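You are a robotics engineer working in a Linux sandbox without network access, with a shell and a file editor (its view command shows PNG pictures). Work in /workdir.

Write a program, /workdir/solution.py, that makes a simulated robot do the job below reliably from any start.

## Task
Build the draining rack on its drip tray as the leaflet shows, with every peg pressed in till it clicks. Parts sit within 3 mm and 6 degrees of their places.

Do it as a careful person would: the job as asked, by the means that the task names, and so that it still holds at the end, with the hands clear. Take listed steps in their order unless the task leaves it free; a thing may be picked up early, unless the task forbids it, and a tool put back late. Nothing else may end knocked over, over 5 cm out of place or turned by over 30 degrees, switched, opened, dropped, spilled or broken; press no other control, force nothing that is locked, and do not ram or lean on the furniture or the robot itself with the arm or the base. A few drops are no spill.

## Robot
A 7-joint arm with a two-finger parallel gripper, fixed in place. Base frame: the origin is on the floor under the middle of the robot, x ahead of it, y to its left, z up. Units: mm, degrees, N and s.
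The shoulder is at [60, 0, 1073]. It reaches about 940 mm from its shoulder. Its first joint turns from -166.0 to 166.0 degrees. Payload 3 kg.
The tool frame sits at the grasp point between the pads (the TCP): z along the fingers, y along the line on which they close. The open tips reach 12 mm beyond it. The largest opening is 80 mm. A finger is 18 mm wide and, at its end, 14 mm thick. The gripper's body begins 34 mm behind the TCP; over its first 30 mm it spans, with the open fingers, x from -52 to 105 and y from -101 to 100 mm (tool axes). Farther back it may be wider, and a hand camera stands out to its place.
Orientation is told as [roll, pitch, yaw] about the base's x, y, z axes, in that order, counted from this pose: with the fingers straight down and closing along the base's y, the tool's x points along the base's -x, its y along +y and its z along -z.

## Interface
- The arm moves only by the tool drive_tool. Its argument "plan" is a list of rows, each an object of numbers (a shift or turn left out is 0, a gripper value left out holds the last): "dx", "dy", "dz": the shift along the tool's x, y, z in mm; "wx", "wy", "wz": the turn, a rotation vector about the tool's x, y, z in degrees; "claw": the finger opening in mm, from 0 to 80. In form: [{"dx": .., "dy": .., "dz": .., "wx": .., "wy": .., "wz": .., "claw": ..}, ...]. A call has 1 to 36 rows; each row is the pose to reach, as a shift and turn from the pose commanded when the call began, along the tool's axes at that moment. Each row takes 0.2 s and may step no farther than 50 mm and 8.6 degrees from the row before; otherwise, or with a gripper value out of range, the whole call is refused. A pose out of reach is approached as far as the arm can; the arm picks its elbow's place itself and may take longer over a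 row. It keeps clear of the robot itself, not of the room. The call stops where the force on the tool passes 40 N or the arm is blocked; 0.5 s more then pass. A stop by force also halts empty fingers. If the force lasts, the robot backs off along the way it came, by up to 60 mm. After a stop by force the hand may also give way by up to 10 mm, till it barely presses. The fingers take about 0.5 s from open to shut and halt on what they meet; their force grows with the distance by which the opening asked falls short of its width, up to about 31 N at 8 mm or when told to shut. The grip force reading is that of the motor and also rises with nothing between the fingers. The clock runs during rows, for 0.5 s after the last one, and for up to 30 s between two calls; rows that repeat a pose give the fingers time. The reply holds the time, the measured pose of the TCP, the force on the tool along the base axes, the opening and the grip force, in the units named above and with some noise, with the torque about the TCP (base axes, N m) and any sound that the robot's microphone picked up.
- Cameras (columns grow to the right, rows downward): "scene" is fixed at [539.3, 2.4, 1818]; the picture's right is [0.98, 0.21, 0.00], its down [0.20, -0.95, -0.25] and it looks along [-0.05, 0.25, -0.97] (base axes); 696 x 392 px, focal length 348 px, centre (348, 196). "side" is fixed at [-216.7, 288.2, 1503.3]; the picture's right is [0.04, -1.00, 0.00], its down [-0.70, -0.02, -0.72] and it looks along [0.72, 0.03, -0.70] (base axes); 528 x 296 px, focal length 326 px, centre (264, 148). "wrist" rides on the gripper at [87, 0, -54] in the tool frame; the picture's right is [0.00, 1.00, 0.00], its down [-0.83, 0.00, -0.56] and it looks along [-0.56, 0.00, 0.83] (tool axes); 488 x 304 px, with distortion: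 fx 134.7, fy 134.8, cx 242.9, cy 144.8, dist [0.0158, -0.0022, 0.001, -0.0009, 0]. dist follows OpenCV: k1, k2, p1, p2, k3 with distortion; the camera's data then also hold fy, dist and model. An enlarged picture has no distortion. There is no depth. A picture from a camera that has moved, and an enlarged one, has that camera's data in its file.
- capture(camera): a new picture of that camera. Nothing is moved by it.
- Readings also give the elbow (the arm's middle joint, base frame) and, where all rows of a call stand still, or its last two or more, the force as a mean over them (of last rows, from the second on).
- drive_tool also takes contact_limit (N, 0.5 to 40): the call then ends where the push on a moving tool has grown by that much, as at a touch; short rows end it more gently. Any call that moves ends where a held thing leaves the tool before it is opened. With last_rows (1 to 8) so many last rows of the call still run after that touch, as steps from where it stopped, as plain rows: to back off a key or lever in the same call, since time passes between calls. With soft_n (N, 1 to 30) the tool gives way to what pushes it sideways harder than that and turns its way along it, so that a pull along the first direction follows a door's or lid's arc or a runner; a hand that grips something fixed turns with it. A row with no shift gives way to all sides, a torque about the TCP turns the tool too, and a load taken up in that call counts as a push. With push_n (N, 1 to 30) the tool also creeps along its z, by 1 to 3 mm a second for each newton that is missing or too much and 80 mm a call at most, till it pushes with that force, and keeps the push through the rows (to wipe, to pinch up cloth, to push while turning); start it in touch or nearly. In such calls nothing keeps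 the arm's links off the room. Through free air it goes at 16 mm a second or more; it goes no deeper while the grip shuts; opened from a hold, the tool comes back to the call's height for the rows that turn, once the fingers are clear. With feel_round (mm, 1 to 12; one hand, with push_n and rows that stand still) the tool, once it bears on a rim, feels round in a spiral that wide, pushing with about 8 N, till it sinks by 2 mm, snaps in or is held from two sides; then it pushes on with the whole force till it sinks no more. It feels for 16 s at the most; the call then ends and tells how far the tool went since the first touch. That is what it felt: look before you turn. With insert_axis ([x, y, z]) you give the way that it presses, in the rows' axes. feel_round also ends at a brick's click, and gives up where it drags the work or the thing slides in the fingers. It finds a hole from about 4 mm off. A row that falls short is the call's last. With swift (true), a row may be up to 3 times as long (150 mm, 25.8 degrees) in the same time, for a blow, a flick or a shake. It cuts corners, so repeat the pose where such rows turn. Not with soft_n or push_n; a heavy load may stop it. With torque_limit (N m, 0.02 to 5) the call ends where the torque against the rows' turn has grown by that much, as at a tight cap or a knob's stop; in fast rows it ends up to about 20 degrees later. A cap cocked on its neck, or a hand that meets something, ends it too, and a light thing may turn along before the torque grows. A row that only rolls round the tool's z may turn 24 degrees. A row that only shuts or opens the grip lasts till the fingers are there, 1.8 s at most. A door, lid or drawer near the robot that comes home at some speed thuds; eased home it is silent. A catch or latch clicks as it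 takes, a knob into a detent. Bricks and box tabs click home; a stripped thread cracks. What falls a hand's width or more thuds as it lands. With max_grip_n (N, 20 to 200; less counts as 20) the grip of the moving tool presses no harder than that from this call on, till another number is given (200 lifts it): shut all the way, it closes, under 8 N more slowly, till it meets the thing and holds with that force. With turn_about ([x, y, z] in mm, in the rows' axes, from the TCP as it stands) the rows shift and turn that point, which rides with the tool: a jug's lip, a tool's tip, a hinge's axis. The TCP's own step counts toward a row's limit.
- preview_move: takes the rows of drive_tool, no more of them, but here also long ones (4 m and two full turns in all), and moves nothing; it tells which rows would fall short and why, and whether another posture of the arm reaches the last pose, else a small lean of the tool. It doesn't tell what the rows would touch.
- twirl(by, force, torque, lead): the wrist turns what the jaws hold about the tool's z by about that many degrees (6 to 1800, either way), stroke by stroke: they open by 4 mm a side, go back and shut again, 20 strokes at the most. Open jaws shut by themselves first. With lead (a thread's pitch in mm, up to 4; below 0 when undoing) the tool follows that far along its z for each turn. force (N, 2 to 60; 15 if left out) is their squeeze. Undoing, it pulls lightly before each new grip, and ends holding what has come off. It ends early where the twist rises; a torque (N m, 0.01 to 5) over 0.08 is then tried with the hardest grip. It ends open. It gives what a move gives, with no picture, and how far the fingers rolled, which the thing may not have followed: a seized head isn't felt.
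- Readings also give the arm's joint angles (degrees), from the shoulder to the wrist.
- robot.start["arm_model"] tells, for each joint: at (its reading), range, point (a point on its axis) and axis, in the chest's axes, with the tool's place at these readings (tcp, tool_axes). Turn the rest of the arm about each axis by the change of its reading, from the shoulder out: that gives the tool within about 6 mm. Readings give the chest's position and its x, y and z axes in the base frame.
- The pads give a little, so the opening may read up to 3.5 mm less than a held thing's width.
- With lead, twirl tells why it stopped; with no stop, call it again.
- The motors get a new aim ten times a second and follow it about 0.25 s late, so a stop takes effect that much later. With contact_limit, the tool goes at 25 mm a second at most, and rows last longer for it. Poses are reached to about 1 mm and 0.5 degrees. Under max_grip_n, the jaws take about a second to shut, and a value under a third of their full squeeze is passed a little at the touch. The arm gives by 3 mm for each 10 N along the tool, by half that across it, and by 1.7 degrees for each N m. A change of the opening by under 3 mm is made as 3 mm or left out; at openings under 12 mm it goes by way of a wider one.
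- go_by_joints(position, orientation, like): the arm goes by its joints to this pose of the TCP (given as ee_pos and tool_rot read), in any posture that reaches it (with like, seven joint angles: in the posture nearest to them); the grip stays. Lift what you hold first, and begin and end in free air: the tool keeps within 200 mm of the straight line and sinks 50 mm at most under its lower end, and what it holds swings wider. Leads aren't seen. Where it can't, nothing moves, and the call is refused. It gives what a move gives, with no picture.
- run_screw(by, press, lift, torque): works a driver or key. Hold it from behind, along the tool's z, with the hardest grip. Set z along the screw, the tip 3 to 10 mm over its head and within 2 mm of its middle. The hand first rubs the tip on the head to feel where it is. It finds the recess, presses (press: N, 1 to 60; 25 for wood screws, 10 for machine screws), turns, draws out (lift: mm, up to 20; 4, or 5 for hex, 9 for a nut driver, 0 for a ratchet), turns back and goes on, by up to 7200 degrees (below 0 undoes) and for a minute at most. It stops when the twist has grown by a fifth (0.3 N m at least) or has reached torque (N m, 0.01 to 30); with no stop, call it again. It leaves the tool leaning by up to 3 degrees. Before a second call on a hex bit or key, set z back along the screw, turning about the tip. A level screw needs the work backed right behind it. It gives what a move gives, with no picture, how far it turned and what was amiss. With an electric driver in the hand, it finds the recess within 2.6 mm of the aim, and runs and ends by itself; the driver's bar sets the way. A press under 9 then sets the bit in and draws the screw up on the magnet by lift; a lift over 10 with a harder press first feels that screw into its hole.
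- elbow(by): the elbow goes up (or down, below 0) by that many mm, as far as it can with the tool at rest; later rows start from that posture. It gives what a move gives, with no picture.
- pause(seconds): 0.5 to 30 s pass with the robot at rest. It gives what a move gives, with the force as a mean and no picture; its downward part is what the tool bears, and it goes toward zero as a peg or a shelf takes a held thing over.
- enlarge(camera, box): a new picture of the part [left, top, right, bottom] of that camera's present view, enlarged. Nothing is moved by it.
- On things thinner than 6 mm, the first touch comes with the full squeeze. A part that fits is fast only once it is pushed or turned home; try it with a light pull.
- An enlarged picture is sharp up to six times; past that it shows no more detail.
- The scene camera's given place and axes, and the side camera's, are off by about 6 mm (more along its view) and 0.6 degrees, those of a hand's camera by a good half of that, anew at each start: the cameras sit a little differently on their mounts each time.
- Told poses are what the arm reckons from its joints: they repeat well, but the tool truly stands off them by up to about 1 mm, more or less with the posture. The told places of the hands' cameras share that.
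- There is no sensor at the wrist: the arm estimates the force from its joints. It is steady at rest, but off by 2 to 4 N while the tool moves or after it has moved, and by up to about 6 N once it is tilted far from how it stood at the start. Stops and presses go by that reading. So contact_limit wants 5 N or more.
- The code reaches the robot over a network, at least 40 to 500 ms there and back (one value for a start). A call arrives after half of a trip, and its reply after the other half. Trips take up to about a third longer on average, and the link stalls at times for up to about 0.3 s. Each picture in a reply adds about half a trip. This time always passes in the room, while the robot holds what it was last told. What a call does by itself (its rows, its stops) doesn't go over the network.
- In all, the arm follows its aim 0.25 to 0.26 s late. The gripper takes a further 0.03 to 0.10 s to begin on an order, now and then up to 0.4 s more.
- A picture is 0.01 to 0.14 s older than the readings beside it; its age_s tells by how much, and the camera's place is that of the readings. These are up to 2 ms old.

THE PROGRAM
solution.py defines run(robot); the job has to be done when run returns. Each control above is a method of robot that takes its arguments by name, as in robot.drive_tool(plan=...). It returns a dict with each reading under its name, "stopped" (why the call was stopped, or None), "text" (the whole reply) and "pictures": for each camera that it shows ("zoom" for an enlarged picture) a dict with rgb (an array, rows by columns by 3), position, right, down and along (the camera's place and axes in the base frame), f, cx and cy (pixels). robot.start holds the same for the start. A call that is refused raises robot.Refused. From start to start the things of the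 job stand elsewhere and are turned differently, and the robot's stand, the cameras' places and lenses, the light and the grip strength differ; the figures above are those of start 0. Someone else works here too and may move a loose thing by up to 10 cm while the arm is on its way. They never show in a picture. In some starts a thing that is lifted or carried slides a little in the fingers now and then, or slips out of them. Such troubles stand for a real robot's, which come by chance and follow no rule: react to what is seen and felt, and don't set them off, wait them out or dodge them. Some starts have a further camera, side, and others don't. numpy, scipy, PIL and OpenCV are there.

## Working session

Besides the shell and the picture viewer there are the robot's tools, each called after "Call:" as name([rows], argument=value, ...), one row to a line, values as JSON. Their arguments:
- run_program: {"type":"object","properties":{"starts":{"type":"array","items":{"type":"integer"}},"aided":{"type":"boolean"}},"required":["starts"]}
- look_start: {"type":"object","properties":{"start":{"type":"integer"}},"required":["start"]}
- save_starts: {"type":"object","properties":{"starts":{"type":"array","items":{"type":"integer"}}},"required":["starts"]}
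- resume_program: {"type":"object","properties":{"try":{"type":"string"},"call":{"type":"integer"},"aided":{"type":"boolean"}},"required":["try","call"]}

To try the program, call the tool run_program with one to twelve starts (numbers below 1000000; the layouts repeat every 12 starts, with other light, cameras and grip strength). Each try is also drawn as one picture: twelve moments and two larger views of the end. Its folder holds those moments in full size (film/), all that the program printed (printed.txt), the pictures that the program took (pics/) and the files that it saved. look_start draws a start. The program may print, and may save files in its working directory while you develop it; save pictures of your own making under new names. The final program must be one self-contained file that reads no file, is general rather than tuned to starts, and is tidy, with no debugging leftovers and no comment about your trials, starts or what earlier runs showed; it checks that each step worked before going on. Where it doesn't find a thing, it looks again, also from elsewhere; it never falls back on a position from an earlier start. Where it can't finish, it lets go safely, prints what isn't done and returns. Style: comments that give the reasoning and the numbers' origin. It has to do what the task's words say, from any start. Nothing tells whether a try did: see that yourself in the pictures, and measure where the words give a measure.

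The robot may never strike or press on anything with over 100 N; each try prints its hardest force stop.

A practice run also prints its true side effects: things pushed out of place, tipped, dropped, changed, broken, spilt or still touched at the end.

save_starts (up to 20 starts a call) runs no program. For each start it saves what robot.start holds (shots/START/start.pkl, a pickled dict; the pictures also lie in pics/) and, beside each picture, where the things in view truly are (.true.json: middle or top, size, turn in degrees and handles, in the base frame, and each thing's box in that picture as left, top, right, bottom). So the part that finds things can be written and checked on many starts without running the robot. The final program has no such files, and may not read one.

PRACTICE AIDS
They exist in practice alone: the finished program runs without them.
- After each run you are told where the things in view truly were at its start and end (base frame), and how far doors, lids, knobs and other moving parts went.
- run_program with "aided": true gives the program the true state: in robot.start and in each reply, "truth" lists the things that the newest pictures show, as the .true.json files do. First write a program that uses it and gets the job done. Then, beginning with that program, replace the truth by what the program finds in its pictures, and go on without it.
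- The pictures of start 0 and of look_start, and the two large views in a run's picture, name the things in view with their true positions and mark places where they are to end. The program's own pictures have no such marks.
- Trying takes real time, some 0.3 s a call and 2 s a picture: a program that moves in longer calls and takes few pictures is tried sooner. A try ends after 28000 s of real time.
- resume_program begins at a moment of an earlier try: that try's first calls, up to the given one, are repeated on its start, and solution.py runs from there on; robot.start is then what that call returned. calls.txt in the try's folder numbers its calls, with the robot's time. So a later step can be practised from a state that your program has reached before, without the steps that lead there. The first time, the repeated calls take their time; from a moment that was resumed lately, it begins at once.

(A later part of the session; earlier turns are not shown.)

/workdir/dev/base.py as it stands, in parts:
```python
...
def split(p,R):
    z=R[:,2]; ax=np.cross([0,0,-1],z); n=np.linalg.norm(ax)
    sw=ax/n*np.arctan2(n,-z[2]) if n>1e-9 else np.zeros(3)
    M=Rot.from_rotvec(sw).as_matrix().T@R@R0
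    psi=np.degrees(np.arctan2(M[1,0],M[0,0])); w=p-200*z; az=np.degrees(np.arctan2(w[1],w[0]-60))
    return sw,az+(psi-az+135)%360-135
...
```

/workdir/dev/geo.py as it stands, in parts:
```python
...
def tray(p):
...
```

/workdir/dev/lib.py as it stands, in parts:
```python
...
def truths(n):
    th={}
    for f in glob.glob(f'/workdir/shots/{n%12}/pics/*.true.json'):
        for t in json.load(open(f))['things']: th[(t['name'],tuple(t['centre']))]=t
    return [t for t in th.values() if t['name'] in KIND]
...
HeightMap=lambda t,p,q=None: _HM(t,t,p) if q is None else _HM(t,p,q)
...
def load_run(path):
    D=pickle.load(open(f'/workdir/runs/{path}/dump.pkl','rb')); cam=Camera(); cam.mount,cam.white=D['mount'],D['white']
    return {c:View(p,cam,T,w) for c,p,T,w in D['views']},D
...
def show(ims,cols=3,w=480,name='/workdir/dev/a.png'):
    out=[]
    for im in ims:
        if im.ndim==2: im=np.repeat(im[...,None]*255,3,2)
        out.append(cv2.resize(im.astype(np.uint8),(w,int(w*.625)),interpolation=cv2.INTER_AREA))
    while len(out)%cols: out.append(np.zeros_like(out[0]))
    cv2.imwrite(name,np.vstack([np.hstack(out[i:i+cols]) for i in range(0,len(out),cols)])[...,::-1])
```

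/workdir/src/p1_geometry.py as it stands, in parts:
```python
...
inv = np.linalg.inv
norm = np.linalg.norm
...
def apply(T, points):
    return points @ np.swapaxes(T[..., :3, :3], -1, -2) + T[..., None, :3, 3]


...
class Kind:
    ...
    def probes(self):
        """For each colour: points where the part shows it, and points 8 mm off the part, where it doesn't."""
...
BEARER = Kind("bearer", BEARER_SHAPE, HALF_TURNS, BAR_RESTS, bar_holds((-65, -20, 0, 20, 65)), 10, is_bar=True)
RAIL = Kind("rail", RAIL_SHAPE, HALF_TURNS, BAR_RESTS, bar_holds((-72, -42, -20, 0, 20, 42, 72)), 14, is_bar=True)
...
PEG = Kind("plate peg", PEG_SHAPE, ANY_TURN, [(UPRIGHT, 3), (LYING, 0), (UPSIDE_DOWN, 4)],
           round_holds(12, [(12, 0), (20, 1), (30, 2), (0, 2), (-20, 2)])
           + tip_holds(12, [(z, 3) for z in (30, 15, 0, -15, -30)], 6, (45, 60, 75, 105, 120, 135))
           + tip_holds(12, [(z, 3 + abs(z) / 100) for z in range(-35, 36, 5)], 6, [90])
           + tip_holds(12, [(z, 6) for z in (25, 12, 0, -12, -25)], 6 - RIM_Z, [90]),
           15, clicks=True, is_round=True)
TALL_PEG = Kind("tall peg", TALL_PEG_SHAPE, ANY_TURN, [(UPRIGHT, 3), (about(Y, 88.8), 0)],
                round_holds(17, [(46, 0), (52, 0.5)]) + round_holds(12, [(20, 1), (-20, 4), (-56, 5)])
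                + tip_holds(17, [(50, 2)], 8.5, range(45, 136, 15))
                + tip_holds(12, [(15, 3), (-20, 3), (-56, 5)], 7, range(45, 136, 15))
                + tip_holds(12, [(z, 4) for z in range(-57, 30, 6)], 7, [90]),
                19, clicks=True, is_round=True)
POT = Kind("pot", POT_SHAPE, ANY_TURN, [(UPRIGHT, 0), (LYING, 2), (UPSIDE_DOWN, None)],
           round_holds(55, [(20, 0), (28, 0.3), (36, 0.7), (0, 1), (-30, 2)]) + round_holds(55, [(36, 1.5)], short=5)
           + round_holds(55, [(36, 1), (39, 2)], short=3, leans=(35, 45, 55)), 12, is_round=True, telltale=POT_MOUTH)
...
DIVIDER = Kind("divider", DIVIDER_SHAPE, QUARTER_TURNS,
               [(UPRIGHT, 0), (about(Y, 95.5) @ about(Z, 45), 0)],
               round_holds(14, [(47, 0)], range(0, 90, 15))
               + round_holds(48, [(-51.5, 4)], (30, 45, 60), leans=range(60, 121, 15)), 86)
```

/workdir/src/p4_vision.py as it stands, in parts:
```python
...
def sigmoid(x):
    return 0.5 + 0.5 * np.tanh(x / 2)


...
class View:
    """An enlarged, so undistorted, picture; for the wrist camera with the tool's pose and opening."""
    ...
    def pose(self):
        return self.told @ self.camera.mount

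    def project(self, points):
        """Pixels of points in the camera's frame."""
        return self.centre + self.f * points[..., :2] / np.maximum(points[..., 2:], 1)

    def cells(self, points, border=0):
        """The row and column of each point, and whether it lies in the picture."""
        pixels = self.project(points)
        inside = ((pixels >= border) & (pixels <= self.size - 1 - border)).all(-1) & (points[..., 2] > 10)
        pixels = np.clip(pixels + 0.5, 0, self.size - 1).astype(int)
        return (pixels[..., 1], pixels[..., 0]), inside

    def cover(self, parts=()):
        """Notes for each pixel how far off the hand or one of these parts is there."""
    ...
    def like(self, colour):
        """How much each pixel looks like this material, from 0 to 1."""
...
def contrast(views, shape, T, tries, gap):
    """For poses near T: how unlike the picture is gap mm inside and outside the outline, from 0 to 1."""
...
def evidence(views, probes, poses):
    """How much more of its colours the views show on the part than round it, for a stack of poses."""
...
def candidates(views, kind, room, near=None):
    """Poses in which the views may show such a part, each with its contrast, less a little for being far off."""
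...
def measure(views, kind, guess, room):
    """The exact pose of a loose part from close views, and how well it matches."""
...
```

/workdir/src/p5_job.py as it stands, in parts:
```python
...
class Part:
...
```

Call:
run_program(starts=[21600,21601,21602,21603,21604,21605,21606,21607,21608,21609,21610,21611], aided=true)

```text
start 21600: the program ran to its end; ended at 891 s after 613 calls; force stops 0; side effects: none; picture: runs/057_start21600/film.png
truly, at the start (base frame, mm): short bearer middle [463.0, 209.0, 758.0], turned -41.0 degrees; short bearer middle [412.0, 467.0, 758.0], turned -129.0 degrees; peg rail middle [332.0, 516.0, 758.0], turned 45.0 degrees; peg rail middle [227.0, 596.0, 740.0], turned 45.0 degrees; cutlery pot middle [573.0, 44.0, 790.0], turned 45.0 degrees; cutlery divider middle [855.0, -1.0, 799.0], turned -140.0 degrees; plate peg middle [643.0, 49.0, 785.0], turned -45.0 degrees; plate peg middle [682.0, 88.0, 785.0], turned -45.0 degrees; plate peg middle [721.0, 127.0, 785.0], turned -45.0 degrees; plate peg middle [760.0, 166.0, 785.0], turned -45.0 degrees; plate peg middle [679.0, 14.0, 785.0], turned -45.0 degrees; plate peg middle [718.0, 53.0, 785.0], turned -45.0 degrees; plate peg middle [757.0, 92.0, 785.0], turned -45.0 degrees; plate peg middle [796.0, 131.0, 785.0], turned -45.0 degrees; tall glass peg middle [799.0, 205.0, 810.0], turned -45.0 degrees; tall glass peg middle [834.0, 170.0, 810.0], turned -45.0 degrees
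truly, at the end (base frame, mm): short bearer middle [600.0, 271.0, 765.0], turned 45.0 degrees; short bearer middle [470.0, 401.0, 765.0], turned -135.0 degrees; peg rail middle [564.0, 366.0, 777.0], turned -45.0 degrees; peg rail middle [505.0, 307.0, 777.0], turned -45.0 degrees; cutlery pot middle [688.0, 246.0, 797.0], turned 26.0 degrees; cutlery divider middle [687.0, 246.0, 810.0], turned -136.0 degrees; plate peg middle [520.0, 411.0, 815.0], turned -3.0 degrees; plate peg middle [579.0, 352.0, 815.0], turned 53.0 degrees; plate peg middle [461.0, 351.0, 815.0], turned -10.0 degrees; plate peg middle [520.0, 292.0, 815.0], turned 47.0 degrees; plate peg middle [550.0, 381.0, 815.0], turned -91.0 degrees; plate peg middle [609.0, 322.0, 815.0], turned -93.0 degrees; plate peg middle [490.0, 322.0, 815.0], turned 38.0 degrees; plate peg middle [550.0, 262.0, 815.0], turned -42.0 degrees; tall glass peg middle [602.0, 192.0, 817.0], turned -45.0 degrees; tall glass peg middle [636.0, 157.0, 817.0], turned -57.0 degrees
The rack is built, and every peg has clicked.

start 21601: the program ran to its end; ended at 667 s after 563 calls; force stops 0; side effects: none; picture: runs/057_start21601/film.png
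truly, at the start (base frame, mm): short bearer middle [325.0, 566.0, 758.0], turned 45.0 degrees; short bearer middle [286.0, 605.0, 758.0], turned 45.0 degrees; peg rail middle [262.0, 658.0, 758.0], turned 45.0 degrees; peg rail middle [145.0, 665.0, 758.0], turned -107.0 degrees; cutlery pot middle [873.0, 253.0, 790.0], turned 102.0 degrees; cutlery divider middle [711.0, 166.0, 799.0], turned 122.0 degrees; plate peg middle [573.0, 191.0, 785.0], turned -45.0 degrees; plate peg middle [612.0, 230.0, 785.0], turned -45.0 degrees; plate peg middle [651.0, 269.0, 785.0], turned -45.0 degrees; plate peg middle [689.0, 308.0, 785.0], turned -45.0 degrees; plate peg middle [608.0, 156.0, 785.0], turned -45.0 degrees; plate peg middle [647.0, 194.0, 785.0], turned -45.0 degrees; plate peg middle [686.0, 233.0, 785.0], turned -45.0 degrees; plate peg middle [725.0, 272.0, 785.0], turned -45.0 degrees; tall glass peg middle [728.0, 346.0, 810.0], turned -45.0 degrees; tall glass peg middle [764.0, 311.0, 810.0], turned -45.0 degrees
truly, at the end (base frame, mm): short bearer middle [529.0, 412.0, 765.0], turned 45.0 degrees; short bearer middle [398.0, 542.0, 765.0], turned 45.0 degrees; peg rail middle [493.0, 507.0, 777.0], turned 135.0 degrees; peg rail middle [434.0, 447.0, 777.0], turned -45.0 degrees; cutlery pot middle [617.0, 387.0, 797.0], turned 100.0 degrees; cutlery divider middle [616.0, 387.0, 810.0], turned 135.0 degrees; plate peg middle [449.0, 552.0, 815.0], turned -6.0 degrees; plate peg middle [508.0, 493.0, 815.0], turned 7.0 degrees; plate peg middle [390.0, 492.0, 815.0], turned 6.0 degrees; plate peg middle [449.0, 433.0, 815.0], turned 32.0 degrees; plate peg middle [479.0, 522.0, 815.0], turned 44.0 degrees; plate peg middle [538.0, 463.0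, 815.0], turned 12.0 degrees; plate peg middle [420.0, 462.0, 815.0], turned 39.0 degrees; plate peg middle [479.0, 403.0, 815.0], turned -7.0 degrees; tall glass peg middle [531.0, 333.0, 817.0], turned -27.0 degrees; tall glass peg middle [565.0, 299.0, 817.0], turned -71.0 degrees
The rack is built, and every peg has clicked.

start 21602: the program ran to its end; ended at 668 s after 563 calls; force stops 0; side effects: none; picture: runs/057_start21602/film.png
truly, at the start (base frame, mm): short bearer middle [396.0, 566.0, 758.0], turned 45.0 degrees; short bearer middle [357.0, 605.0, 758.0], turned 45.0 degrees; peg rail middle [332.0, 658.0, 758.0], turned 45.0 degrees; peg rail middle [233.0, 692.0, 758.0], turned -113.0 degrees; cutlery pot middle [938.0, 231.0, 790.0], turned 151.0 degrees; cutlery divider middle [797.0, 64.0, 799.0], turned -60.0 degrees; plate peg middle [643.0, 191.0, 785.0], turned -45.0 degrees; plate peg middle [682.0, 230.0, 785.0], turned -45.0 degrees; plate peg middle [721.0, 269.0, 785.0], turned -45.0 degrees; plate peg middle [760.0, 308.0, 785.0], turned -45.0 degrees; plate peg middle [679.0, 156.0, 785.0], turned -45.0 degrees; plate peg middle [718.0, 194.0, 785.0], turned -45.0 degrees; plate peg middle [757.0, 233.0, 785.0], turned -45.0 degrees; plate peg middle [796.0, 272.0, 785.0], turned -45.0 degrees; tall glass peg middle [799.0, 346.0, 810.0], turned -45.0 degrees; tall glass peg middle [834.0, 311.0, 810.0], turned -45.0 degrees
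truly, at the end (base frame, mm): short bearer middle [469.0, 542.0, 765.0], turned 45.0 degrees; short bearer middle [599.0, 412.0, 765.0], turned 45.0 degrees; peg rail middle [564.0, 507.0, 777.0], turned 135.0 degrees; peg rail middle [504.0, 447.0, 777.0], turned -45.0 degrees; cutlery pot middle [688.0, 387.0, 797.0], turned -178.0 degrees; cutlery divider middle [687.0, 387.0, 810.0], turned -45.0 degrees; plate peg middle [519.0, 552.0, 815.0], turned -18.0 degrees; plate peg middle [579.0, 492.0, 815.0], turned 9.0 degrees; plate peg middle [460.0, 491.0, 815.0], turned -6.0 degrees; plate peg middle [519.0, 432.0, 815.0], turned 34.0 degrees; plate peg middle [549.0, 522.0, 815.0], turned 16.0 degrees; plate peg middle [608.0, 462.0, 815.0], turned -91.0 degrees; plate peg middle [490.0, 461.0, 815.0], turned -64.0 degrees; plate peg middle [549.0, 402.0, 815.0], turned -64.0 degrees; tall glass peg middle [602.0, 333.0, 817.0], turned -24.0 degrees; tall glass peg middle [636.0, 298.0, 817.0], turned -68.0 degrees
The rack is built, and every peg has clicked.

start 21603: the program ran to its end; ended at 702 s after 624 calls; force stops 0; side effects: none; picture: runs/057_start21603/film.png
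truly, at the start (base frame, mm): short bearer middle [396.0, 566.0, 758.0], turned 45.0 degrees; short bearer middle [357.0, 605.0, 758.0], turned 45.0 degrees; peg rail middle [322.0, 702.0, 758.0], turned 30.0 degrees; peg rail middle [358.0, 450.0, 758.0], turned 133.0 degrees; cutlery pot middle [568.0, 213.0, 790.0], turned -15.0 degrees; cutlery divider middle [783.0, 176.0, 799.0], turned -87.0 degrees; plate peg middle [643.0, 191.0, 785.0], turned -45.0 degrees; plate peg middle [682.0, 230.0, 785.0], turned -45.0 degrees; plate peg middle [721.0, 269.0, 785.0], turned -45.0 degrees; plate peg middle [760.0, 308.0, 785.0], turned -45.0 degrees; plate peg middle [679.0, 156.0, 785.0], turned -45.0 degrees; plate peg middle [718.0, 194.0, 785.0], turned -45.0 degrees; plate peg middle [757.0, 233.0, 785.0], turned -45.0 degrees; plate peg middle [796.0, 272.0, 785.0], turned -45.0 degrees; tall glass peg middle [799.0, 346.0, 810.0], turned -45.0 degrees; tall glass peg middle [834.0, 311.0, 810.0], turned -45.0 degrees
truly, at the end (base frame, mm): short bearer middle [598.0, 412.0, 765.0], turned 45.0 degrees; short bearer middle [469.0, 542.0, 765.0], turned 45.0 degrees; peg rail middle [503.0, 448.0, 777.0], turned 135.0 degrees; peg rail middle [564.0, 507.0, 777.0], turned 135.0 degrees; cutlery pot middle [688.0, 385.0, 797.0], turned -23.0 degrees; cutlery divider middle [687.0, 385.0, 810.0], turned -45.0 degrees; plate peg middle [520.0, 552.0, 815.0], turned 58.0 degrees; plate peg middle [578.0, 492.0, 815.0], turned 56.0 degrees; plate peg middle [459.0, 492.0, 815.0], turned 6.0 degrees; plate peg middle [518.0, 433.0, 815.0], turned 36.0 degrees; plate peg middle [549.0, 522.0, 815.0], turned 45.0 degrees; plate peg middle [608.0, 462.0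, 815.0], turned 13.0 degrees; plate peg middle [488.0, 463.0, 815.0], turned -4.0 degrees; plate peg middle [547.0, 403.0, 815.0], turned -5.0 degrees; tall glass peg middle [600.0, 331.0, 817.0], turned -25.0 degrees; tall glass peg middle [634.0, 297.0, 817.0], turned -68.0 degrees
bearer: it is no longer where it was
The rack is built, and every peg has clicked.

start 21604: the program ran to its end; ended at 1086 s after 667 calls; force stops 0; side effects: none; picture: runs/057_start21604/film.png
truly, at the start (base frame, mm): short bearer middle [356.0, 687.0, 758.0], turned 50.0 degrees; short bearer middle [359.0, 470.0, 758.0], turned 42.0 degrees; peg rail middle [368.0, 552.0, 758.0], turned 45.0 degrees; peg rail middle [329.0, 590.0, 758.0], turned 45.0 degrees; cutlery pot middle [947.0, 103.0, 790.0], turned 141.0 degrees; cutlery divider middle [863.0, 75.0, 799.0], turned -102.0 degrees; plate peg middle [679.0, 85.0, 785.0], turned -45.0 degrees; plate peg middle [718.0, 124.0, 785.0], turned -45.0 degrees; plate peg middle [757.0, 163.0, 785.0], turned -45.0 degrees; plate peg middle [796.0, 202.0, 785.0], turned -45.0 degrees; plate peg middle [714.0, 49.0, 785.0], turned -45.0 degrees; plate peg middle [753.0, 88.0, 785.0], turned -45.0 degrees; plate peg middle [792.0, 127.0, 785.0], turned -45.0 degrees; plate peg middle [831.0, 166.0, 785.0], turned -45.0 degrees; tall glass peg middle [834.0, 240.0, 810.0], turned -45.0 degrees; tall glass peg middle [870.0, 205.0, 810.0], turned -45.0 degrees
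truly, at the end (base frame, mm): short bearer middle [505.0, 436.0, 765.0], turned 45.0 degrees; short bearer middle [635.0, 306.0, 765.0], turned 45.0 degrees; peg rail middle [600.0, 401.0, 777.0], turned -45.0 degrees; peg rail middle [541.0, 342.0, 777.0], turned -45.0 degrees; cutlery pot middle [724.0, 281.0, 797.0], turned 74.0 degrees; cutlery divider middle [724.0, 280.0, 810.0], turned -45.0 degrees; plate peg middle [556.0, 445.0, 815.0], turned -7.0 degrees; plate peg middle [615.0, 386.0, 815.0], turned 20.0 degrees; plate peg middle [497.0, 386.0, 815.0], turned 1.0 degrees; plate peg middle [556.0, 327.0, 815.0], turned -44.0 degrees; plate peg middle [585.0, 416.0, 815.0], turned -78.0 degrees; plate peg middle [645.0, 356.0, 815.0], turned -65.0 degrees; plate peg middle [526.0, 356.0, 815.0], turned 21.0 degrees; plate peg middle [586.0, 297.0, 815.0], turned -28.0 degrees; tall glass peg middle [637.0, 226.0, 817.0], turned -48.0 degrees; tall glass peg middle [672.0, 193.0, 817.0], turned -59.0 degrees
bearer: it slipped out of the fingers
bearer: it was not found
The rack is built, and every peg has clicked.

start 21605: the program ran to its end; ended at 837 s after 623 calls; force stops 0; side effects: none; picture: runs/057_start21605/film.png
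truly, at the start (base frame, mm): short bearer middle [342.0, 250.0, 758.0], turned 143.0 degrees; short bearer middle [251.0, 499.0, 758.0], turned 45.0 degrees; peg rail middle [197.0, 520.0, 758.0], turned 46.0 degrees; peg rail middle [122.0, 624.0, 743.0], turned -136.0 degrees; cutlery pot middle [827.0, 90.0, 790.0], turned -90.0 degrees; cutlery divider middle [801.0, -51.0, 749.0], turned -147.0 degrees; plate peg middle [537.0, 85.0, 785.0], turned -45.0 degrees; plate peg middle [576.0, 124.0, 785.0], turned -45.0 degrees; plate peg middle [615.0, 163.0, 785.0], turned -45.0 degrees; plate peg middle [654.0, 202.0, 785.0], turned -45.0 degrees; plate peg middle [573.0, 49.0, 785.0], turned -45.0 degrees; plate peg middle [612.0, 88.0, 785.0], turned -45.0 degrees; plate peg middle [651.0, 127.0, 785.0], turned -45.0 degrees; plate peg middle [689.0, 166.0, 785.0], turned -45.0 degrees; tall glass peg middle [693.0, 240.0, 810.0], turned -45.0 degrees; tall glass peg middle [728.0, 205.0, 810.0], turned -45.0 degrees
truly, at the end (base frame, mm): short bearer middle [493.0, 307.0, 765.0], turned -135.0 degrees; short bearer middle [363.0, 437.0, 765.0], turned 45.0 degrees; peg rail middle [458.0, 402.0, 777.0], turned 135.0 degrees; peg rail middle [399.0, 343.0, 777.0], turned -45.0 degrees; cutlery pot middle [583.0, 281.0, 797.0], turned -81.0 degrees; cutlery divider middle [583.0, 280.0, 810.0], turned 45.0 degrees; plate peg middle [413.0, 447.0, 815.0], turned 23.0 degrees; plate peg middle [473.0, 388.0, 815.0], turned 17.0 degrees; plate peg middle [354.0, 387.0, 815.0], turned -61.0 degrees; plate peg middle [413.0, 328.0, 815.0], turned 58.0 degrees; plate peg middle [443.0, 417.0, 815.0], turned 42.0 degrees; plate peg middle [503.0, 358.0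, 815.0], turned -83.0 degrees; plate peg middle [384.0, 358.0, 815.0], turned 18.0 degrees; plate peg middle [444.0, 298.0, 815.0], turned -135.0 degrees; tall glass peg middle [496.0, 227.0, 817.0], turned -19.0 degrees; tall glass peg middle [529.0, 193.0, 817.0], turned -62.0 degrees
rail: it slipped out of the fingers
The rack is built, and every peg has clicked.

start 21606: the program ran to its end; ended at 704 s after 560 calls; force stops 0; side effects: none; picture: runs/057_start21606/film.png
truly, at the start (base frame, mm): short bearer middle [391.0, 323.0, 758.0], turned -39.0 degrees; short bearer middle [357.0, 534.0, 758.0], turned 45.0 degrees; peg rail middle [332.0, 587.0, 758.0], turned 45.0 degrees; peg rail middle [262.0, 619.0, 758.0], turned 65.0 degrees; cutlery pot middle [921.0, 120.0, 790.0], turned -43.0 degrees; cutlery divider middle [739.0, -28.0, 799.0], turned 57.0 degrees; plate peg middle [643.0, 120.0, 785.0], turned -45.0 degrees; plate peg middle [682.0, 159.0, 785.0], turned -45.0 degrees; plate peg middle [721.0, 198.0, 785.0], turned -45.0 degrees; plate peg middle [760.0, 237.0, 785.0], turned -45.0 degrees; plate peg middle [679.0, 85.0, 785.0], turned -45.0 degrees; plate peg middle [718.0, 124.0, 785.0], turned -45.0 degrees; plate peg middle [757.0, 163.0, 785.0], turned -45.0 degrees; plate peg middle [796.0, 202.0, 785.0], turned -45.0 degrees; tall glass peg middle [799.0, 276.0, 810.0], turned -45.0 degrees; tall glass peg middle [834.0, 240.0, 810.0], turned -45.0 degrees
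truly, at the end (base frame, mm): short bearer middle [599.0, 342.0, 765.0], turned 45.0 degrees; short bearer middle [468.0, 472.0, 765.0], turned 45.0 degrees; peg rail middle [564.0, 437.0, 777.0], turned -45.0 degrees; peg rail middle [504.0, 377.0, 777.0], turned -45.0 degrees; cutlery pot middle [687.0, 316.0, 797.0], turned 11.0 degrees; cutlery divider middle [686.0, 315.0, 810.0], turned 45.0 degrees; plate peg middle [519.0, 481.0, 815.0], turned -11.0 degrees; plate peg middle [578.0, 422.0, 815.0], turned 16.0 degrees; plate peg middle [459.0, 421.0, 815.0], turned -17.0 degrees; plate peg middle [519.0, 362.0, 815.0], turned 27.0 degrees; plate peg middle [549.0, 452.0, 815.0], turned -114.0 degrees; plate peg middle [608.0, 393.0, 815.0], turned -100.0 degrees; plate peg middle [489.0, 392.0, 815.0], turned 17.0 degrees; plate peg middle [548.0, 332.0, 815.0], turned -45.0 degrees; tall glass peg middle [601.0, 262.0, 817.0], turned -18.0 degrees; tall glass peg middle [636.0, 228.0, 817.0], turned -62.0 degrees
The rack is built, and every peg has clicked.

start 21607: the program ran to its end; ended at 758 s after 558 calls; force stops 0; side effects: none; picture: runs/057_start21607/film.png
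truly, at the start (base frame, mm): short bearer middle [351.0, 293.0, 758.0], turned 140.0 degrees; short bearer middle [244.0, 518.0, 758.0], turned -129.0 degrees; peg rail middle [234.0, 581.0, 758.0], turned 45.0 degrees; peg rail middle [169.0, 673.0, 752.0], turned -145.0 degrees; cutlery pot middle [827.0, 116.0, 790.0], turned -165.0 degrees; cutlery divider middle [666.0, 13.0, 799.0], turned 83.0 degrees; plate peg middle [573.0, 120.0, 785.0], turned -45.0 degrees; plate peg middle [612.0, 159.0, 785.0], turned -45.0 degrees; plate peg middle [651.0, 198.0, 785.0], turned -45.0 degrees; plate peg middle [689.0, 237.0, 785.0], turned -45.0 degrees; plate peg middle [608.0, 85.0, 785.0], turned -45.0 degrees; plate peg middle [647.0, 124.0, 785.0], turned -45.0 degrees; plate peg middle [686.0, 163.0, 785.0], turned -45.0 degrees; plate peg middle [725.0, 202.0, 785.0], turned -45.0 degrees; tall glass peg middle [728.0, 276.0, 810.0], turned -45.0 degrees; tall glass peg middle [764.0, 240.0, 810.0], turned -45.0 degrees
truly, at the end (base frame, mm): short bearer middle [399.0, 472.0, 765.0], turned -135.0 degrees; short bearer middle [529.0, 342.0, 765.0], turned -135.0 degrees; peg rail middle [494.0, 437.0, 777.0], turned 135.0 degrees; peg rail middle [435.0, 377.0, 777.0], turned -45.0 degrees; cutlery pot middle [617.0, 316.0, 797.0], turned -158.0 degrees; cutlery divider middle [617.0, 315.0, 810.0], turned 135.0 degrees; plate peg middle [449.0, 481.0, 815.0], turned -13.0 degrees; plate peg middle [509.0, 422.0, 815.0], turned 14.0 degrees; plate peg middle [391.0, 422.0, 815.0], turned -2.0 degrees; plate peg middle [450.0, 362.0, 815.0], turned 39.0 degrees; plate peg middle [479.0, 452.0, 815.0], turned -40.0 degrees; plate peg middle [538.0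, 392.0, 815.0], turned -102.0 degrees; plate peg middle [420.0, 392.0, 815.0], turned -75.0 degrees; plate peg middle [480.0, 333.0, 815.0], turned -31.0 degrees; tall glass peg middle [531.0, 262.0, 817.0], turned -22.0 degrees; tall glass peg middle [565.0, 228.0, 817.0], turned -64.0 degrees
The rack is built, and every peg has clicked.

start 21608: the program ran to its end; ended at 680 s after 568 calls; force stops 0; side effects: none; picture: runs/057_start21608/film.png
truly, at the start (base frame, mm): short bearer middle [431.0, 530.0, 758.0], turned 45.0 degrees; short bearer middle [456.0, 308.0, 758.0], turned -32.0 degrees; peg rail middle [368.0, 622.0, 758.0], turned 45.0 degrees; peg rail middle [277.0, 614.0, 758.0], turned -136.0 degrees; cutlery pot middle [853.0, 163.0, 790.0], turned -14.0 degrees; cutlery divider middle [768.0, 75.0, 799.0], turned 116.0 degrees; plate peg middle [679.0, 156.0, 785.0], turned -45.0 degrees; plate peg middle [718.0, 194.0, 785.0], turned -45.0 degrees; plate peg middle [757.0, 233.0, 785.0], turned -45.0 degrees; plate peg middle [796.0, 272.0, 785.0], turned -45.0 degrees; plate peg middle [714.0, 120.0, 785.0], turned -45.0 degrees; plate peg middle [753.0, 159.0, 785.0], turned -45.0 degrees; plate peg middle [792.0, 198.0, 785.0], turned -45.0 degrees; plate peg middle [831.0, 237.0, 785.0], turned -45.0 degrees; tall glass peg middle [834.0, 311.0, 810.0], turned -45.0 degrees; tall glass peg middle [870.0, 276.0, 810.0], turned -45.0 degrees
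truly, at the end (base frame, mm): short bearer middle [505.0, 507.0, 765.0], turned 45.0 degrees; short bearer middle [635.0, 377.0, 765.0], turned 45.0 degrees; peg rail middle [600.0, 472.0, 777.0], turned -45.0 degrees; peg rail middle [541.0, 413.0, 777.0], turned 135.0 degrees; cutlery pot middle [724.0, 352.0, 797.0], turned -11.0 degrees; cutlery divider middle [723.0, 352.0, 810.0], turned 135.0 degrees; plate peg middle [556.0, 517.0, 815.0], turned -14.0 degrees; plate peg middle [615.0, 457.0, 815.0], turned 29.0 degrees; plate peg middle [496.0, 457.0, 815.0], turned -19.0 degrees; plate peg middle [555.0, 398.0, 815.0], turned 38.0 degrees; plate peg middle [586.0, 487.0, 815.0], turned -43.0 degrees; plate peg middle [645.0, 427.0, 815.0], turned -29.0 degrees; plate peg middle [526.0, 427.0, 815.0], turned -61.0 degrees; plate peg middle [585.0, 368.0, 815.0], turned -62.0 degrees; tall glass peg middle [637.0, 297.0, 817.0], turned -20.0 degrees; tall glass peg middle [671.0, 264.0, 817.0], turned -4.0 degrees
The rack is built, and every peg has clicked.

start 21609: the program ran to its end; ended at 739 s after 559 calls; force stops 0; side effects: none; picture: runs/057_start21609/film.png
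truly, at the start (base frame, mm): short bearer middle [395.0, 313.0, 758.0], turned -42.0 degrees; short bearer middle [237.0, 558.0, 758.0], turned 51.0 degrees; peg rail middle [368.0, 552.0, 758.0], turned 45.0 degrees; peg rail middle [329.0, 590.0, 758.0], turned 45.0 degrees; cutlery pot middle [932.0, 62.0, 790.0], turned 120.0 degrees; cutlery divider middle [738.0, -1.0, 799.0], turned -154.0 degrees; plate peg middle [679.0, 85.0, 785.0], turned -45.0 degrees; plate peg middle [718.0, 124.0, 785.0], turned -45.0 degrees; plate peg middle [757.0, 163.0, 785.0], turned -45.0 degrees; plate peg middle [796.0, 202.0, 785.0], turned -45.0 degrees; plate peg middle [714.0, 49.0, 785.0], turned -45.0 degrees; plate peg middle [753.0, 88.0, 785.0], turned -45.0 degrees; plate peg middle [792.0, 127.0, 785.0], turned -45.0 degrees; plate peg middle [831.0, 166.0, 785.0], turned -45.0 degrees; tall glass peg middle [834.0, 240.0, 810.0], turned -45.0 degrees; tall glass peg middle [870.0, 205.0, 810.0], turned -45.0 degrees
truly, at the end (base frame, mm): short bearer middle [635.0, 306.0, 765.0], turned 45.0 degrees; short bearer middle [505.0, 436.0, 765.0], turned 45.0 degrees; peg rail middle [600.0, 402.0, 777.0], turned -45.0 degrees; peg rail middle [541.0, 342.0, 777.0], turned -45.0 degrees; cutlery pot middle [723.0, 280.0, 797.0], turned 176.0 degrees; cutlery divider middle [723.0, 280.0, 810.0], turned -135.0 degrees; plate peg middle [555.0, 446.0, 815.0], turned 6.0 degrees; plate peg middle [615.0, 387.0, 815.0], turned 50.0 degrees; plate peg middle [497.0, 386.0, 815.0], turned -13.0 degrees; plate peg middle [556.0, 327.0, 815.0], turned -90.0 degrees; plate peg middle [585.0, 417.0, 815.0], turned -140.0 degrees; plate peg middle [645.0, 357.0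, 815.0], turned -81.0 degrees; plate peg middle [526.0, 357.0, 815.0], turned 24.0 degrees; plate peg middle [586.0, 297.0, 815.0], turned -134.0 degrees; tall glass peg middle [637.0, 227.0, 817.0], turned -47.0 degrees; tall glass peg middle [671.0, 193.0, 817.0], turned -59.0 degrees
The rack is built, and every peg has clicked.

start 21610: the program ran to its end; ended at 635 s after 554 calls; force stops 0; side effects: none; picture: runs/057_start21610/film.png
truly, at the start (base frame, mm): short bearer middle [361.0, 389.0, 758.0], turned 45.0 degrees; short bearer middle [322.0, 428.0, 758.0], turned 45.0 degrees; peg rail middle [297.0, 481.0, 758.0], turned 45.0 degrees; peg rail middle [258.0, 520.0, 758.0], turned 45.0 degrees; cutlery pot middle [817.0, -59.0, 790.0], turned 60.0 degrees; cutlery divider middle [665.0, -93.0, 799.0], turned -89.0 degrees; plate peg middle [608.0, 14.0, 785.0], turned -45.0 degrees; plate peg middle [647.0, 53.0, 785.0], turned -45.0 degrees; plate peg middle [686.0, 92.0, 785.0], turned -45.0 degrees; plate peg middle [725.0, 131.0, 785.0], turned -45.0 degrees; plate peg middle [643.0, -21.0, 785.0], turned -45.0 degrees; plate peg middle [682.0, 18.0, 785.0], turned -45.0 degrees; plate peg middle [721.0, 57.0, 785.0], turned -45.0 degrees; plate peg middle [760.0, 95.0, 785.0], turned -45.0 degrees; tall glass peg middle [764.0, 170.0, 810.0], turned -45.0 degrees; tall glass peg middle [799.0, 134.0, 810.0], turned -45.0 degrees
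truly, at the end (base frame, mm): short bearer middle [434.0, 365.0, 765.0], turned 45.0 degrees; short bearer middle [564.0, 235.0, 765.0], turned 45.0 degrees; peg rail middle [529.0, 330.0, 777.0], turned -45.0 degrees; peg rail middle [470.0, 270.0, 777.0], turned -45.0 degrees; cutlery pot middle [653.0, 210.0, 797.0], turned 80.0 degrees; cutlery divider middle [653.0, 209.0, 810.0], turned -45.0 degrees; plate peg middle [485.0, 374.0, 815.0], turned 0.0 degrees; plate peg middle [544.0, 315.0, 815.0], turned 27.0 degrees; plate peg middle [425.0, 315.0, 815.0], turned -7.0 degrees; plate peg middle [485.0, 256.0, 815.0], turned 34.0 degrees; plate peg middle [514.0, 345.0, 815.0], turned -103.0 degrees; plate peg middle [574.0, 285.0, 815.0], turned -90.0 degrees; plate peg middle [455.0, 285.0, 815.0], turned -79.0 degrees; plate peg middle [515.0, 226.0, 815.0], turned -67.0 degrees; tall glass peg middle [566.0, 156.0, 817.0], turned -44.0 degrees; tall glass peg middle [600.0, 121.0, 817.0], turned -55.0 degrees
The rack is built, and every peg has clicked.

start 21611: the program ran to its end; ended at 710 s after 633 calls; force stops 0; side effects: none; picture: runs/057_start21611/film.png
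truly, at the start (base frame, mm): short bearer middle [327.0, 269.0, 758.0], turned -56.0 degrees; short bearer middle [295.0, 409.0, 758.0], turned -133.0 degrees; peg rail middle [297.0, 481.0, 758.0], turned 45.0 degrees; peg rail middle [190.0, 537.0, 756.0], turned 77.0 degrees; cutlery pot middle [702.0, -122.0, 790.0], turned 165.0 degrees; cutlery divider middle [769.0, -30.0, 799.0], turned -18.0 degrees; plate peg middle [608.0, 14.0, 785.0], turned -45.0 degrees; plate peg middle [647.0, 53.0, 785.0], turned -45.0 degrees; plate peg middle [686.0, 92.0, 785.0], turned -45.0 degrees; plate peg middle [725.0, 131.0, 785.0], turned -45.0 degrees; plate peg middle [643.0, -21.0, 785.0], turned -45.0 degrees; plate peg middle [682.0, 18.0, 785.0], turned -45.0 degrees; plate peg middle [721.0, 57.0, 785.0], turned -45.0 degrees; plate peg middle [760.0, 95.0, 785.0], turned -45.0 degrees; tall glass peg middle [764.0, 170.0, 810.0], turned -45.0 degrees; tall glass peg middle [799.0, 134.0, 810.0], turned -45.0 degrees
truly, at the end (base frame, mm): short bearer middle [564.0, 236.0, 765.0], turned -135.0 degrees; short bearer middle [434.0, 366.0, 765.0], turned -135.0 degrees; peg rail middle [528.0, 332.0, 777.0], turned -45.0 degrees; peg rail middle [468.0, 272.0, 777.0], turned -45.0 degrees; cutlery pot middle [652.0, 211.0, 797.0], turned -169.0 degrees; cutlery divider middle [651.0, 211.0, 810.0], turned 45.0 degrees; plate peg middle [484.0, 377.0, 815.0], turned 0.0 degrees; plate peg middle [543.0, 317.0, 815.0], turned 27.0 degrees; plate peg middle [424.0, 317.0, 815.0], turned -68.0 degrees; plate peg middle [483.0, 257.0, 815.0], turned 48.0 degrees; plate peg middle [513.0, 347.0, 815.0], turned 31.0 degrees; plate peg middle [573.0, 288.0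, 815.0], turned 43.0 degrees; plate peg middle [454.0, 287.0, 815.0], turned 40.0 degrees; plate peg middle [513.0, 227.0, 816.0], turned -8.0 degrees; tall glass peg middle [566.0, 156.0, 817.0], turned -44.0 degrees; tall glass peg middle [600.0, 122.0, 817.0], turned -54.0 degrees
The rack is built, and every peg has clicked.
```

```bash
cd /workdir; awk '/slipped/{p=1} p' runs/057_start21604/log.txt | grep -v "\[\] z\|SQUARE" | cut -c1-170 | head -34
```

```text
 98   191 TROUBLE ('it slipped out of the fingers',) [-373.9   72.6   70.2] up[-0.0, 0.0, -1.0] [56.5, 54.7, 14.5, 73.2, -14.7, 53.8, 23.4] ['0.51']
103   197   see bearer False [-385.2   64.4    6. ] up[-0.01, -0.1, 1.0] s0.53 d0.47 n1104 c0.38 ERR[ 15.3 -20.3  16.7] tilt 6/90 v011_bearer
108   207 cands bearer []
112   214 cands bearer []
125   234 cands bearer [('0.34', [-556, 201, 60]), ('0.29', [-562, 219, 56])]
131   248   see bearer False [-555.6  212.4   58. ] up[-1.0, -0.0, -0.0] s0.23 d0.29 n817 c0.19 ERR[ -1.5 204.8  68.7] tilt 90/90 v012_bearer
144   267 cands bearer [('0.14', [-543, 137, 57])]
144   267 TROUBLE ('it was not found',) [ 453.9 -114.5  351.4] up[-0.01, 0.0, -1.0] [-2.5, 42.7, 0.3, 50.7, 0.3, 86.4, -40.1] ['0.12']
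148   276   see bearer False [-385.1   66.9    3.4] up[-0.02, -0.1, 1.0] s0.53 d0.45 n1091 c0.38 ERR[ 17.2 -18.5  14.1] tilt 6/90 v013_bearer
153   285 cands bearer [('0.36', [-411, 69, -12])]
157   291   see bearer True [-410.5   67.9  -12. ] up[-0.0, -1.0, 0.0] s0.90 d0.91 n1141 c0.59 ERR[-0.2  0.1 -1.3] tilt 90/90 v014_bearer
158   291 PLAN bearer lean 15>75 grip [-65. -10.   0.] open 50 VIA [-180.  -50.   73.] up[-1.0, 0.0, 0.0]
166   311   CARRY False []
170   322   hold d [ 0.7 -0.  -0.8] [ 0.1  0.4 -0.5] s0.99 d0.98 fits1 n 451 w 25.4 ERR[-0.2  1.6  1.1] tilt 89/90 EXP[-0.2  2.5  1.5] tilt 90/90 v015_hold
172   324        ['contact_limit'] z 891.3 F [-3.2, 4.1, -0.6] w 25.4 ['TOUCH']
181   343   see bearer True [-180.6  -50.7   73.1] up[-1.0, -0.0, 0.0] s0.92 d0.88 n604 c0.66 ERR[ 0.6  0.9 -1.2] tilt 90/90 v016_bearer
182   343 PLAN bearer lean 75>15 grip [ 0. -0. 13.] open 44 FINAL [-92.   0.  13.] up[0.0, 0.0, 1.0]
194   374   CARRY True [105, 107, 107, 108, 108, 111, 112, 112, 117, 114, 112, 108, 105, 101, 99, 95, 91, 86, 81, 76, 71, 70]
195   374   hold d [0.5 0.  2.4] [-0.1  0.  -0.1] s0.95 d0.92 fits1 n 377 w 19.4 ERR[-1.   1.3 -1.6] tilt 0/0 EXP[-1.1  1.2  0.8] tilt 0/0 v017_hold
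197   376        ['contact_limit'] z 778.7 F [-5.0, 2.8, 1.1] w 19.4 ['TOUCH']
204   387   see bearer True [-91.8  -0.3  13. ] up[0.0, -0.0, 1.0] s0.85 d0.80 n868 c0.57 ERR[ 0.2  0.3 -1.3] tilt 0/0 v018_bearer
204   387 BRING rail seat 2
208   392   see rail True [-270.2  -14.6    6.1] up[0.0, -0.0, 1.0] s0.88 d0.93 n1284 c0.84 ERR[-0.6 -0.3 -1.2] tilt 0/0 v019_rail
209   392 PLAN rail lean 0>0 grip [-0.  0.  3.] open 44 FINAL [ 0.  42.5 25. ] up[0.0, 0.0, 1.0]
220   413   CARRY True [39, 39, 39, 48, 72, 72, 72, 72, 72, 72, 72, 72, 72, 72, 76]
221   413   hold d [-0.4  0.   0.5] [ 0.1  0.  -0.1] s0.98 d0.96 fits1 n 405 w 19.7 ERR[-0.6  0.5 -1.9] tilt 0/0 EXP[-0.9  0.8 -1.5] tilt 0/0 v020_hold
223   416        ['contact_limit'] z 778.2 F [-3.0, 0.9, 1.0] w 19.7 ['TOUCH']
231   431   see rail True [ 0.8 43.  25. ] up[0.0, 0.01, 1.0] s0.95 d0.95 n1801 c0.76 ERR[ 0.5  0.8 -1.3] tilt 0/0 v021_rail
231   431 BRING rail seat 3
235   436   see rail True [-325.5  -14.3    6.1] up[0.0, 0.0, 1.0] s0.91 d0.94 n1284 c0.82 ERR[-0.7  0.8 -1.1] tilt 0/0 v022_rail
236   436 PLAN rail lean 0>0 grip [-0.  0.  3.] open 44 FINAL [  0.  -42.5  25. ] up[0.0, 0.0, 1.0]
247   458   CARRY True [40, 40, 40, 40, 49, 73, 85, 85, 85, 85, 85, 85, 73, 73, 73, 77]
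248   458   hold d [-0.2  0.   0.4] [0.1 0.1 0. ] s1.00 d0.99 fits1 n 405 w 19.7 ERR[-0.1  1.  -1.7] tilt 0/0 EXP[-0.2  1.1 -1.3] tilt 0/0 v023_hold
250   460        ['contact_limit'] z 779.6 F [-3.6, 1.0, 1.4] w 19.7 ['TOUCH']
```

```bash
cd /workdir/dev; cat > t_b4.py <<'E'
from lib import *
V,D=load_run('057_start21604'); ims=[]; c=np.array(D['tray']@[-410.5,67.9,-12,1])[:3]
for r in [r for r in D['rec'] if r['what']=='candidates' and r['kind']=='bearer' and r['calls'][0]>100]:
    for k in r['calls']:
        v=V[k]; p=v.project(apply(inv(v.pose),c[None]))[0]
        if (p>10).all() and (p<v.size-10).all():
            x,y=p.astype(int); sl=np.s_[max(0,y-62):y+62,max(0,x-100):x+100]; ims+=[v.rgb[sl],v.like('red wood')[sl]]; print(k,end=' ')
show(ims[:18],cols=6,w=220); print(D['white'])
E
python3 t_b4.py
```

```text
106 108 110 112 114 116 118 133 135 137 151 153 [225. 222. 212.]
```

View /workdir/dev/a.png

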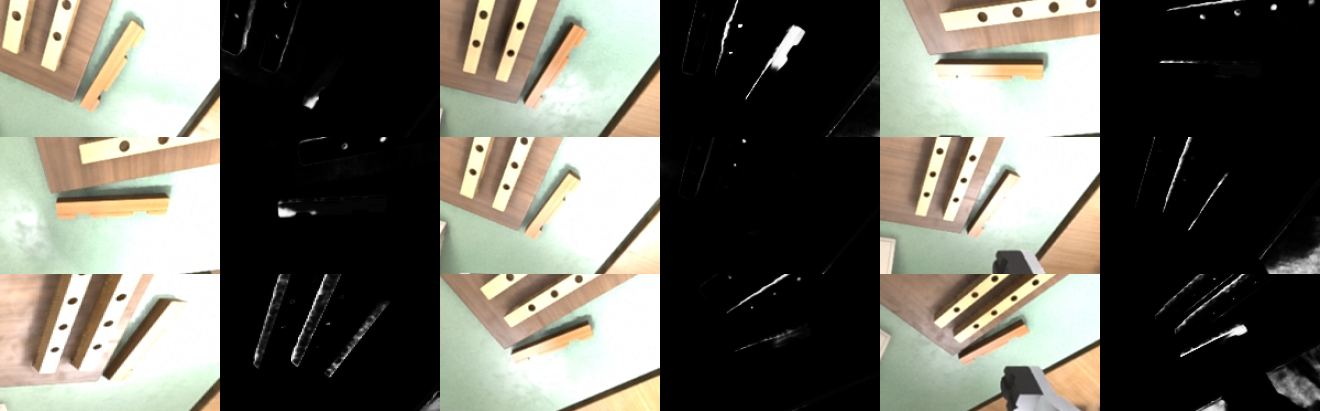

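```bash
cd /workdir/dev; cat > t_burnt.py <<'E'
from lib import *
from multiprocessing import Pool
KN={'bearer':BEARER,'rail':RAIL,'plate peg':PEG,'tall peg':TALL_PEG,'pot':POT,'divider':DIVIDER}
old=View.like
def variant(k):
    def like(self,colour):
        fresh=not self.likeness; old(self,'dark')
        if fresh and k:
            white=self.camera.white
            logs=np.log(cv2.GaussianBlur(self.rgb,(0,0),0.8)*(white[1]/white).astype(np.float32)+4)
            burnt=sigmoid((self.rgb[...,0]-247)/2)*sigmoid((logs[...,1]-logs[...,2]-0.2)/0.02)
            self.likeness['red wood']=np.maximum(self.likeness['red wood'],0.6*burnt).astype(np.float32)
        return self.likeness[colour]
    return like
def one(f):
    run=f.split('/')[-2]; out=[]
    V,D=load_run(run); rec=D.get('rec',[]); tray=D['tray']
    recs=[r for r in rec if r['what']=='candidates' and r['kind']=='bearer']
    if not recs or (recs[0]['calls'][0]>40): return []
    if np.mean([(V[c].rgb[...,0]>247).mean() for c in recs[0]['calls']])<0.02: return []
    truth=[np.array(t['centre']) for t in truths(int(run.split('start')[1])) if t['name']=='short bearer']
    for r in recs if '21604' in run else recs[:2]:
        row=[]
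        for k in (0,1):
            View.like=variant(k); parts=[Part(KN[n],T) for n,T in r['parts']]
            if r['calls'][0]>100: truth=[(tray@[-410.5,67.9,-12,1])[:3]]; parts=[p for p in parts if p.kind is not BEARER or p.pose[2,3]>762 and abs((inv(tray)@p.pose)[0,3])<100]
            vs=[V[x] for x in r['calls']]
            for v in vs: v.likeness={}; v.cover(parts)
            f=candidates(vs,BEARER,HeightMap(tray,parts)); d=lambda T:min(norm(T[:3,3]-c) for c in truth)
            row+=[max([s for T,s in f if d(T)<20],default=0),max([s for T,s in f if d(T)>40],default=0)]
        out.append((run,r['calls'][0],np.array(row)))
    return out
fs=[f for f in sorted(glob.glob('../runs/*/dump.pkl')) if f.split('/')[-2]>'023']
with Pool(2) as p: R=sum(p.map(one,fs),[])
R.sort(key=lambda r:r[2][0]-r[2][1]); print(len(R))
for r in R[:12]: print(*r)
print('new worst'); R.sort(key=lambda r:r[2][2]-r[2][3])
for r in R[:5]: print(*r)
print(np.mean([r[2] for r in R],0))
E
OMP_NUM_THREADS=1 timeout 570 python3 t_burnt.py
```

```text
(no output)
```

```bash
cd /workdir/dev; python3 - <<'E'
s=open('t_burnt.py').read()
s=s.replace("with Pool(2) as p: R=sum(p.map(one,fs),[])","""def clip(f):
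    D=pickle.load(open(f,'rb')); vs=[p['rgb'] for c,p,T,w in D['views'] if 18<c<32]
    return np.mean([(v[...,0]>247).mean() for v in vs]) if vs and any(r['calls'][0]<40 and r['what']=='candidates' for r in D.get('rec',[])) else 0
cl={f:clip(f) for f in fs}; fs=sorted(fs,key=lambda f:-cl[f])[:12]; fs+=[f for f in ['../runs/057_start21604/dump.pkl'] if f not in fs]
print([(f[8:22],round(cl[f],2)) for f in fs],flush=True)
with Pool(2) as p: R=sum(p.map(one,fs,1),[])""")
open('t_burnt.py','w').write(s)
E
OMP_NUM_THREADS=1 timeout 570 python3 t_burnt.py
```

```text
[('057_start21604', np.float64(0.2)), ('057_start21601', np.float64(0.18)), ('053_start16811', np.float64(0.17)), ('052_start15606', np.float64(0.16)), ('029_start6002/', np.float64(0.14)), ('041_start9602/', np.float64(0.12)), ('050_start13211', np.float64(0.09)), ('055_start20401', np.float64(0.09)), ('044_start12010', np.float64(0.09)), ('054_start18003', np.float64(0.09)), ('052_start15608', np.float64(0.08)), ('054_start18007', np.float64(0.08))]
29
057_start21604 114 [0.   0.34 0.   0.35]
057_start21604 133 [0.   0.14 0.   0.  ]
057_start21604 106 [0.   0.   0.65 0.  ]
057_start21604 110 [0 0 0 0]
057_start21604 21 [0.55 0.47 0.59 0.48]
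053_start16811 20 [0.72 0.51 0.72 0.49]
054_start18007 20 [0.7  0.49 0.71 0.5 ]
057_start21604 21 [0.69 0.47 0.71 0.32]
054_start18003 22 [0.73 0.5  0.73 0.52]
044_start12010 22 [0.68 0.31 0.69 0.5 ]
052_start15608 22 [0.7  0.33 0.71 0.33]
057_start21604 151 [0.38 0.   0.6  0.  ]
new worst
057_start21604 114 [0.   0.34 0.   0.35]
057_start21604 133 [0.   0.14 0.   0.  ]
057_start21604 110 [0 0 0 0]
057_start21604 21 [0.55 0.47 0.59 0.48]
044_start12010 22 [0.68 0.31 0.69 0.5 ]
[0.61 0.27 0.64 0.27]
```

```bash
cd /workdir/dev; cat > t_b5.py <<'E'
exec(open('t_burnt.py').read().split('def one')[0])
V,D=load_run('057_start21604'); tray=D['tray']; w=D['white']
r=[r for r in D['rec'] if r['what']=='measure' and r['kind']=='bearer' and r['calls'][-1]==157][0]
parts=[Part(KN[n],T) for n,T in r['parts'] if n!='bearer' or abs((inv(tray)@T)[0,3])<100]; room=HeightMap(tray,parts)
vs=[V[x] for x in r['calls']]
for v in vs: v.cover(parts)
T,m=measure(vs,BEARER,r['guess'],room)
View.like=variant(1)
for k in (106,108,110,112,114,116,118,133,135,137):
    v=V[k]; v.likeness={}; v.cover(parts); cells,ins=v.cells(apply(inv(v.pose)@T,BEARER.probes[0][1])); rgb=v.rgb[cells][ins]; lg=np.log(rgb*w[1]/w+4)
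    print(k,np.median(rgb,0),'R/G %.2f G/B %.2f'%(np.median(lg[:,0]-lg[:,1]),np.median(lg[:,1]-lg[:,2])),'red %.2f pale %.2f'%(v.like('red wood')[cells][ins].mean(),v.like('pale wood')[cells][ins].mean()),'ev %.2f'%evidence([v],BEARER.probes,T[None])[0],'c %.2f'%contrast([v],BEARER.shape,T,T[None],1.5)[0])
E
python3 t_b5.py
```

```text
106 [247.  207.  151.5] R/G 0.11 G/B 0.26 red 0.27 pale 0.93 ev 0.18 c 0.53
108 [233.5 181.  132. ] R/G 0.16 G/B 0.18 red 0.28 pale 0.37 ev 0.17 c 0.61
110 [250.  204.5 140.5] R/G 0.06 G/B 0.16 red 0.12 pale 0.84 ev 0.09 c 0.58
112 [247.  202.5 139.5] R/G 0.15 G/B 0.30 red 0.25 pale 0.92 ev 0.16 c 0.64
114 [242. 212. 171.] R/G 0.06 G/B 0.19 red 0.08 pale 0.92 ev 0.06 c 0.38
116 [231.5 211.  182.5] R/G 0.04 G/B 0.07 red 0.02 pale 0.55 ev 0.01 c 0.49
118 [254. 253. 229.] R/G -0.01 G/B 0.05 red 0.04 pale 0.68 ev 0.04 c 0.48
133 [245. 197. 133.] R/G 0.06 G/B 0.14 red 0.13 pale 0.81 ev 0.09 c 0.56
135 [222. 190. 147.] R/G 0.19 G/B 0.16 red 0.20 pale 0.44 ev 0.12 c 0.57
137 [161.  133.5 102. ] R/G 0.14 G/B 0.21 red 0.11 pale 0.76 ev 0.06 c 0.52
```

```bash
cd /workdir/dev; python3 - <<'E'
s=open('t_burnt.py').read()
a=s.index("            white=self.camera.white"); b=s.index("        return self.likeness[colour]")
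s=s[:a]+"""            burnt=sigmoid((self.rgb[...,0]-228)/4)*(1-sigmoid((self.rgb[...,:2].min(2)-247)/2))*self.likeness['pale wood']
            self.likeness['red wood']=np.maximum(self.likeness['red wood'],0.7*burnt).astype(np.float32)
"""+s[b:]
s=s.replace("print([(f[8:22],round(cl[f],2)) for f in fs],flush=True)","")
open('t_burnt.py','w').write(s)
E
OMP_NUM_THREADS=1 timeout 570 python3 t_burnt.py
```

```text
29
057_start21604 114 [0.   0.34 0.   0.29]
057_start21604 133 [0.   0.14 0.58 0.  ]
057_start21604 106 [0.   0.   0.67 0.  ]
057_start21604 110 [0.   0.   0.68 0.  ]
057_start21604 21 [0.55 0.47 0.61 0.5 ]
053_start16811 20 [0.72 0.51 0.72 0.49]
054_start18007 20 [0.7  0.49 0.71 0.52]
057_start21604 21 [0.69 0.47 0.72 0.32]
054_start18003 22 [0.73 0.5  0.74 0.51]
044_start12010 22 [0.68 0.31 0.7  0.5 ]
052_start15608 22 [0.7  0.33 0.71 0.28]
057_start21604 151 [0.38 0.   0.63 0.  ]
new worst
057_start21604 114 [0.   0.34 0.   0.29]
057_start21604 21 [0.55 0.47 0.61 0.5 ]
054_start18007 20 [0.7  0.49 0.71 0.52]
044_start12010 22 [0.68 0.31 0.7  0.5 ]
054_start18003 22 [0.73 0.5  0.74 0.51]
[0.61 0.27 0.69 0.26]
```

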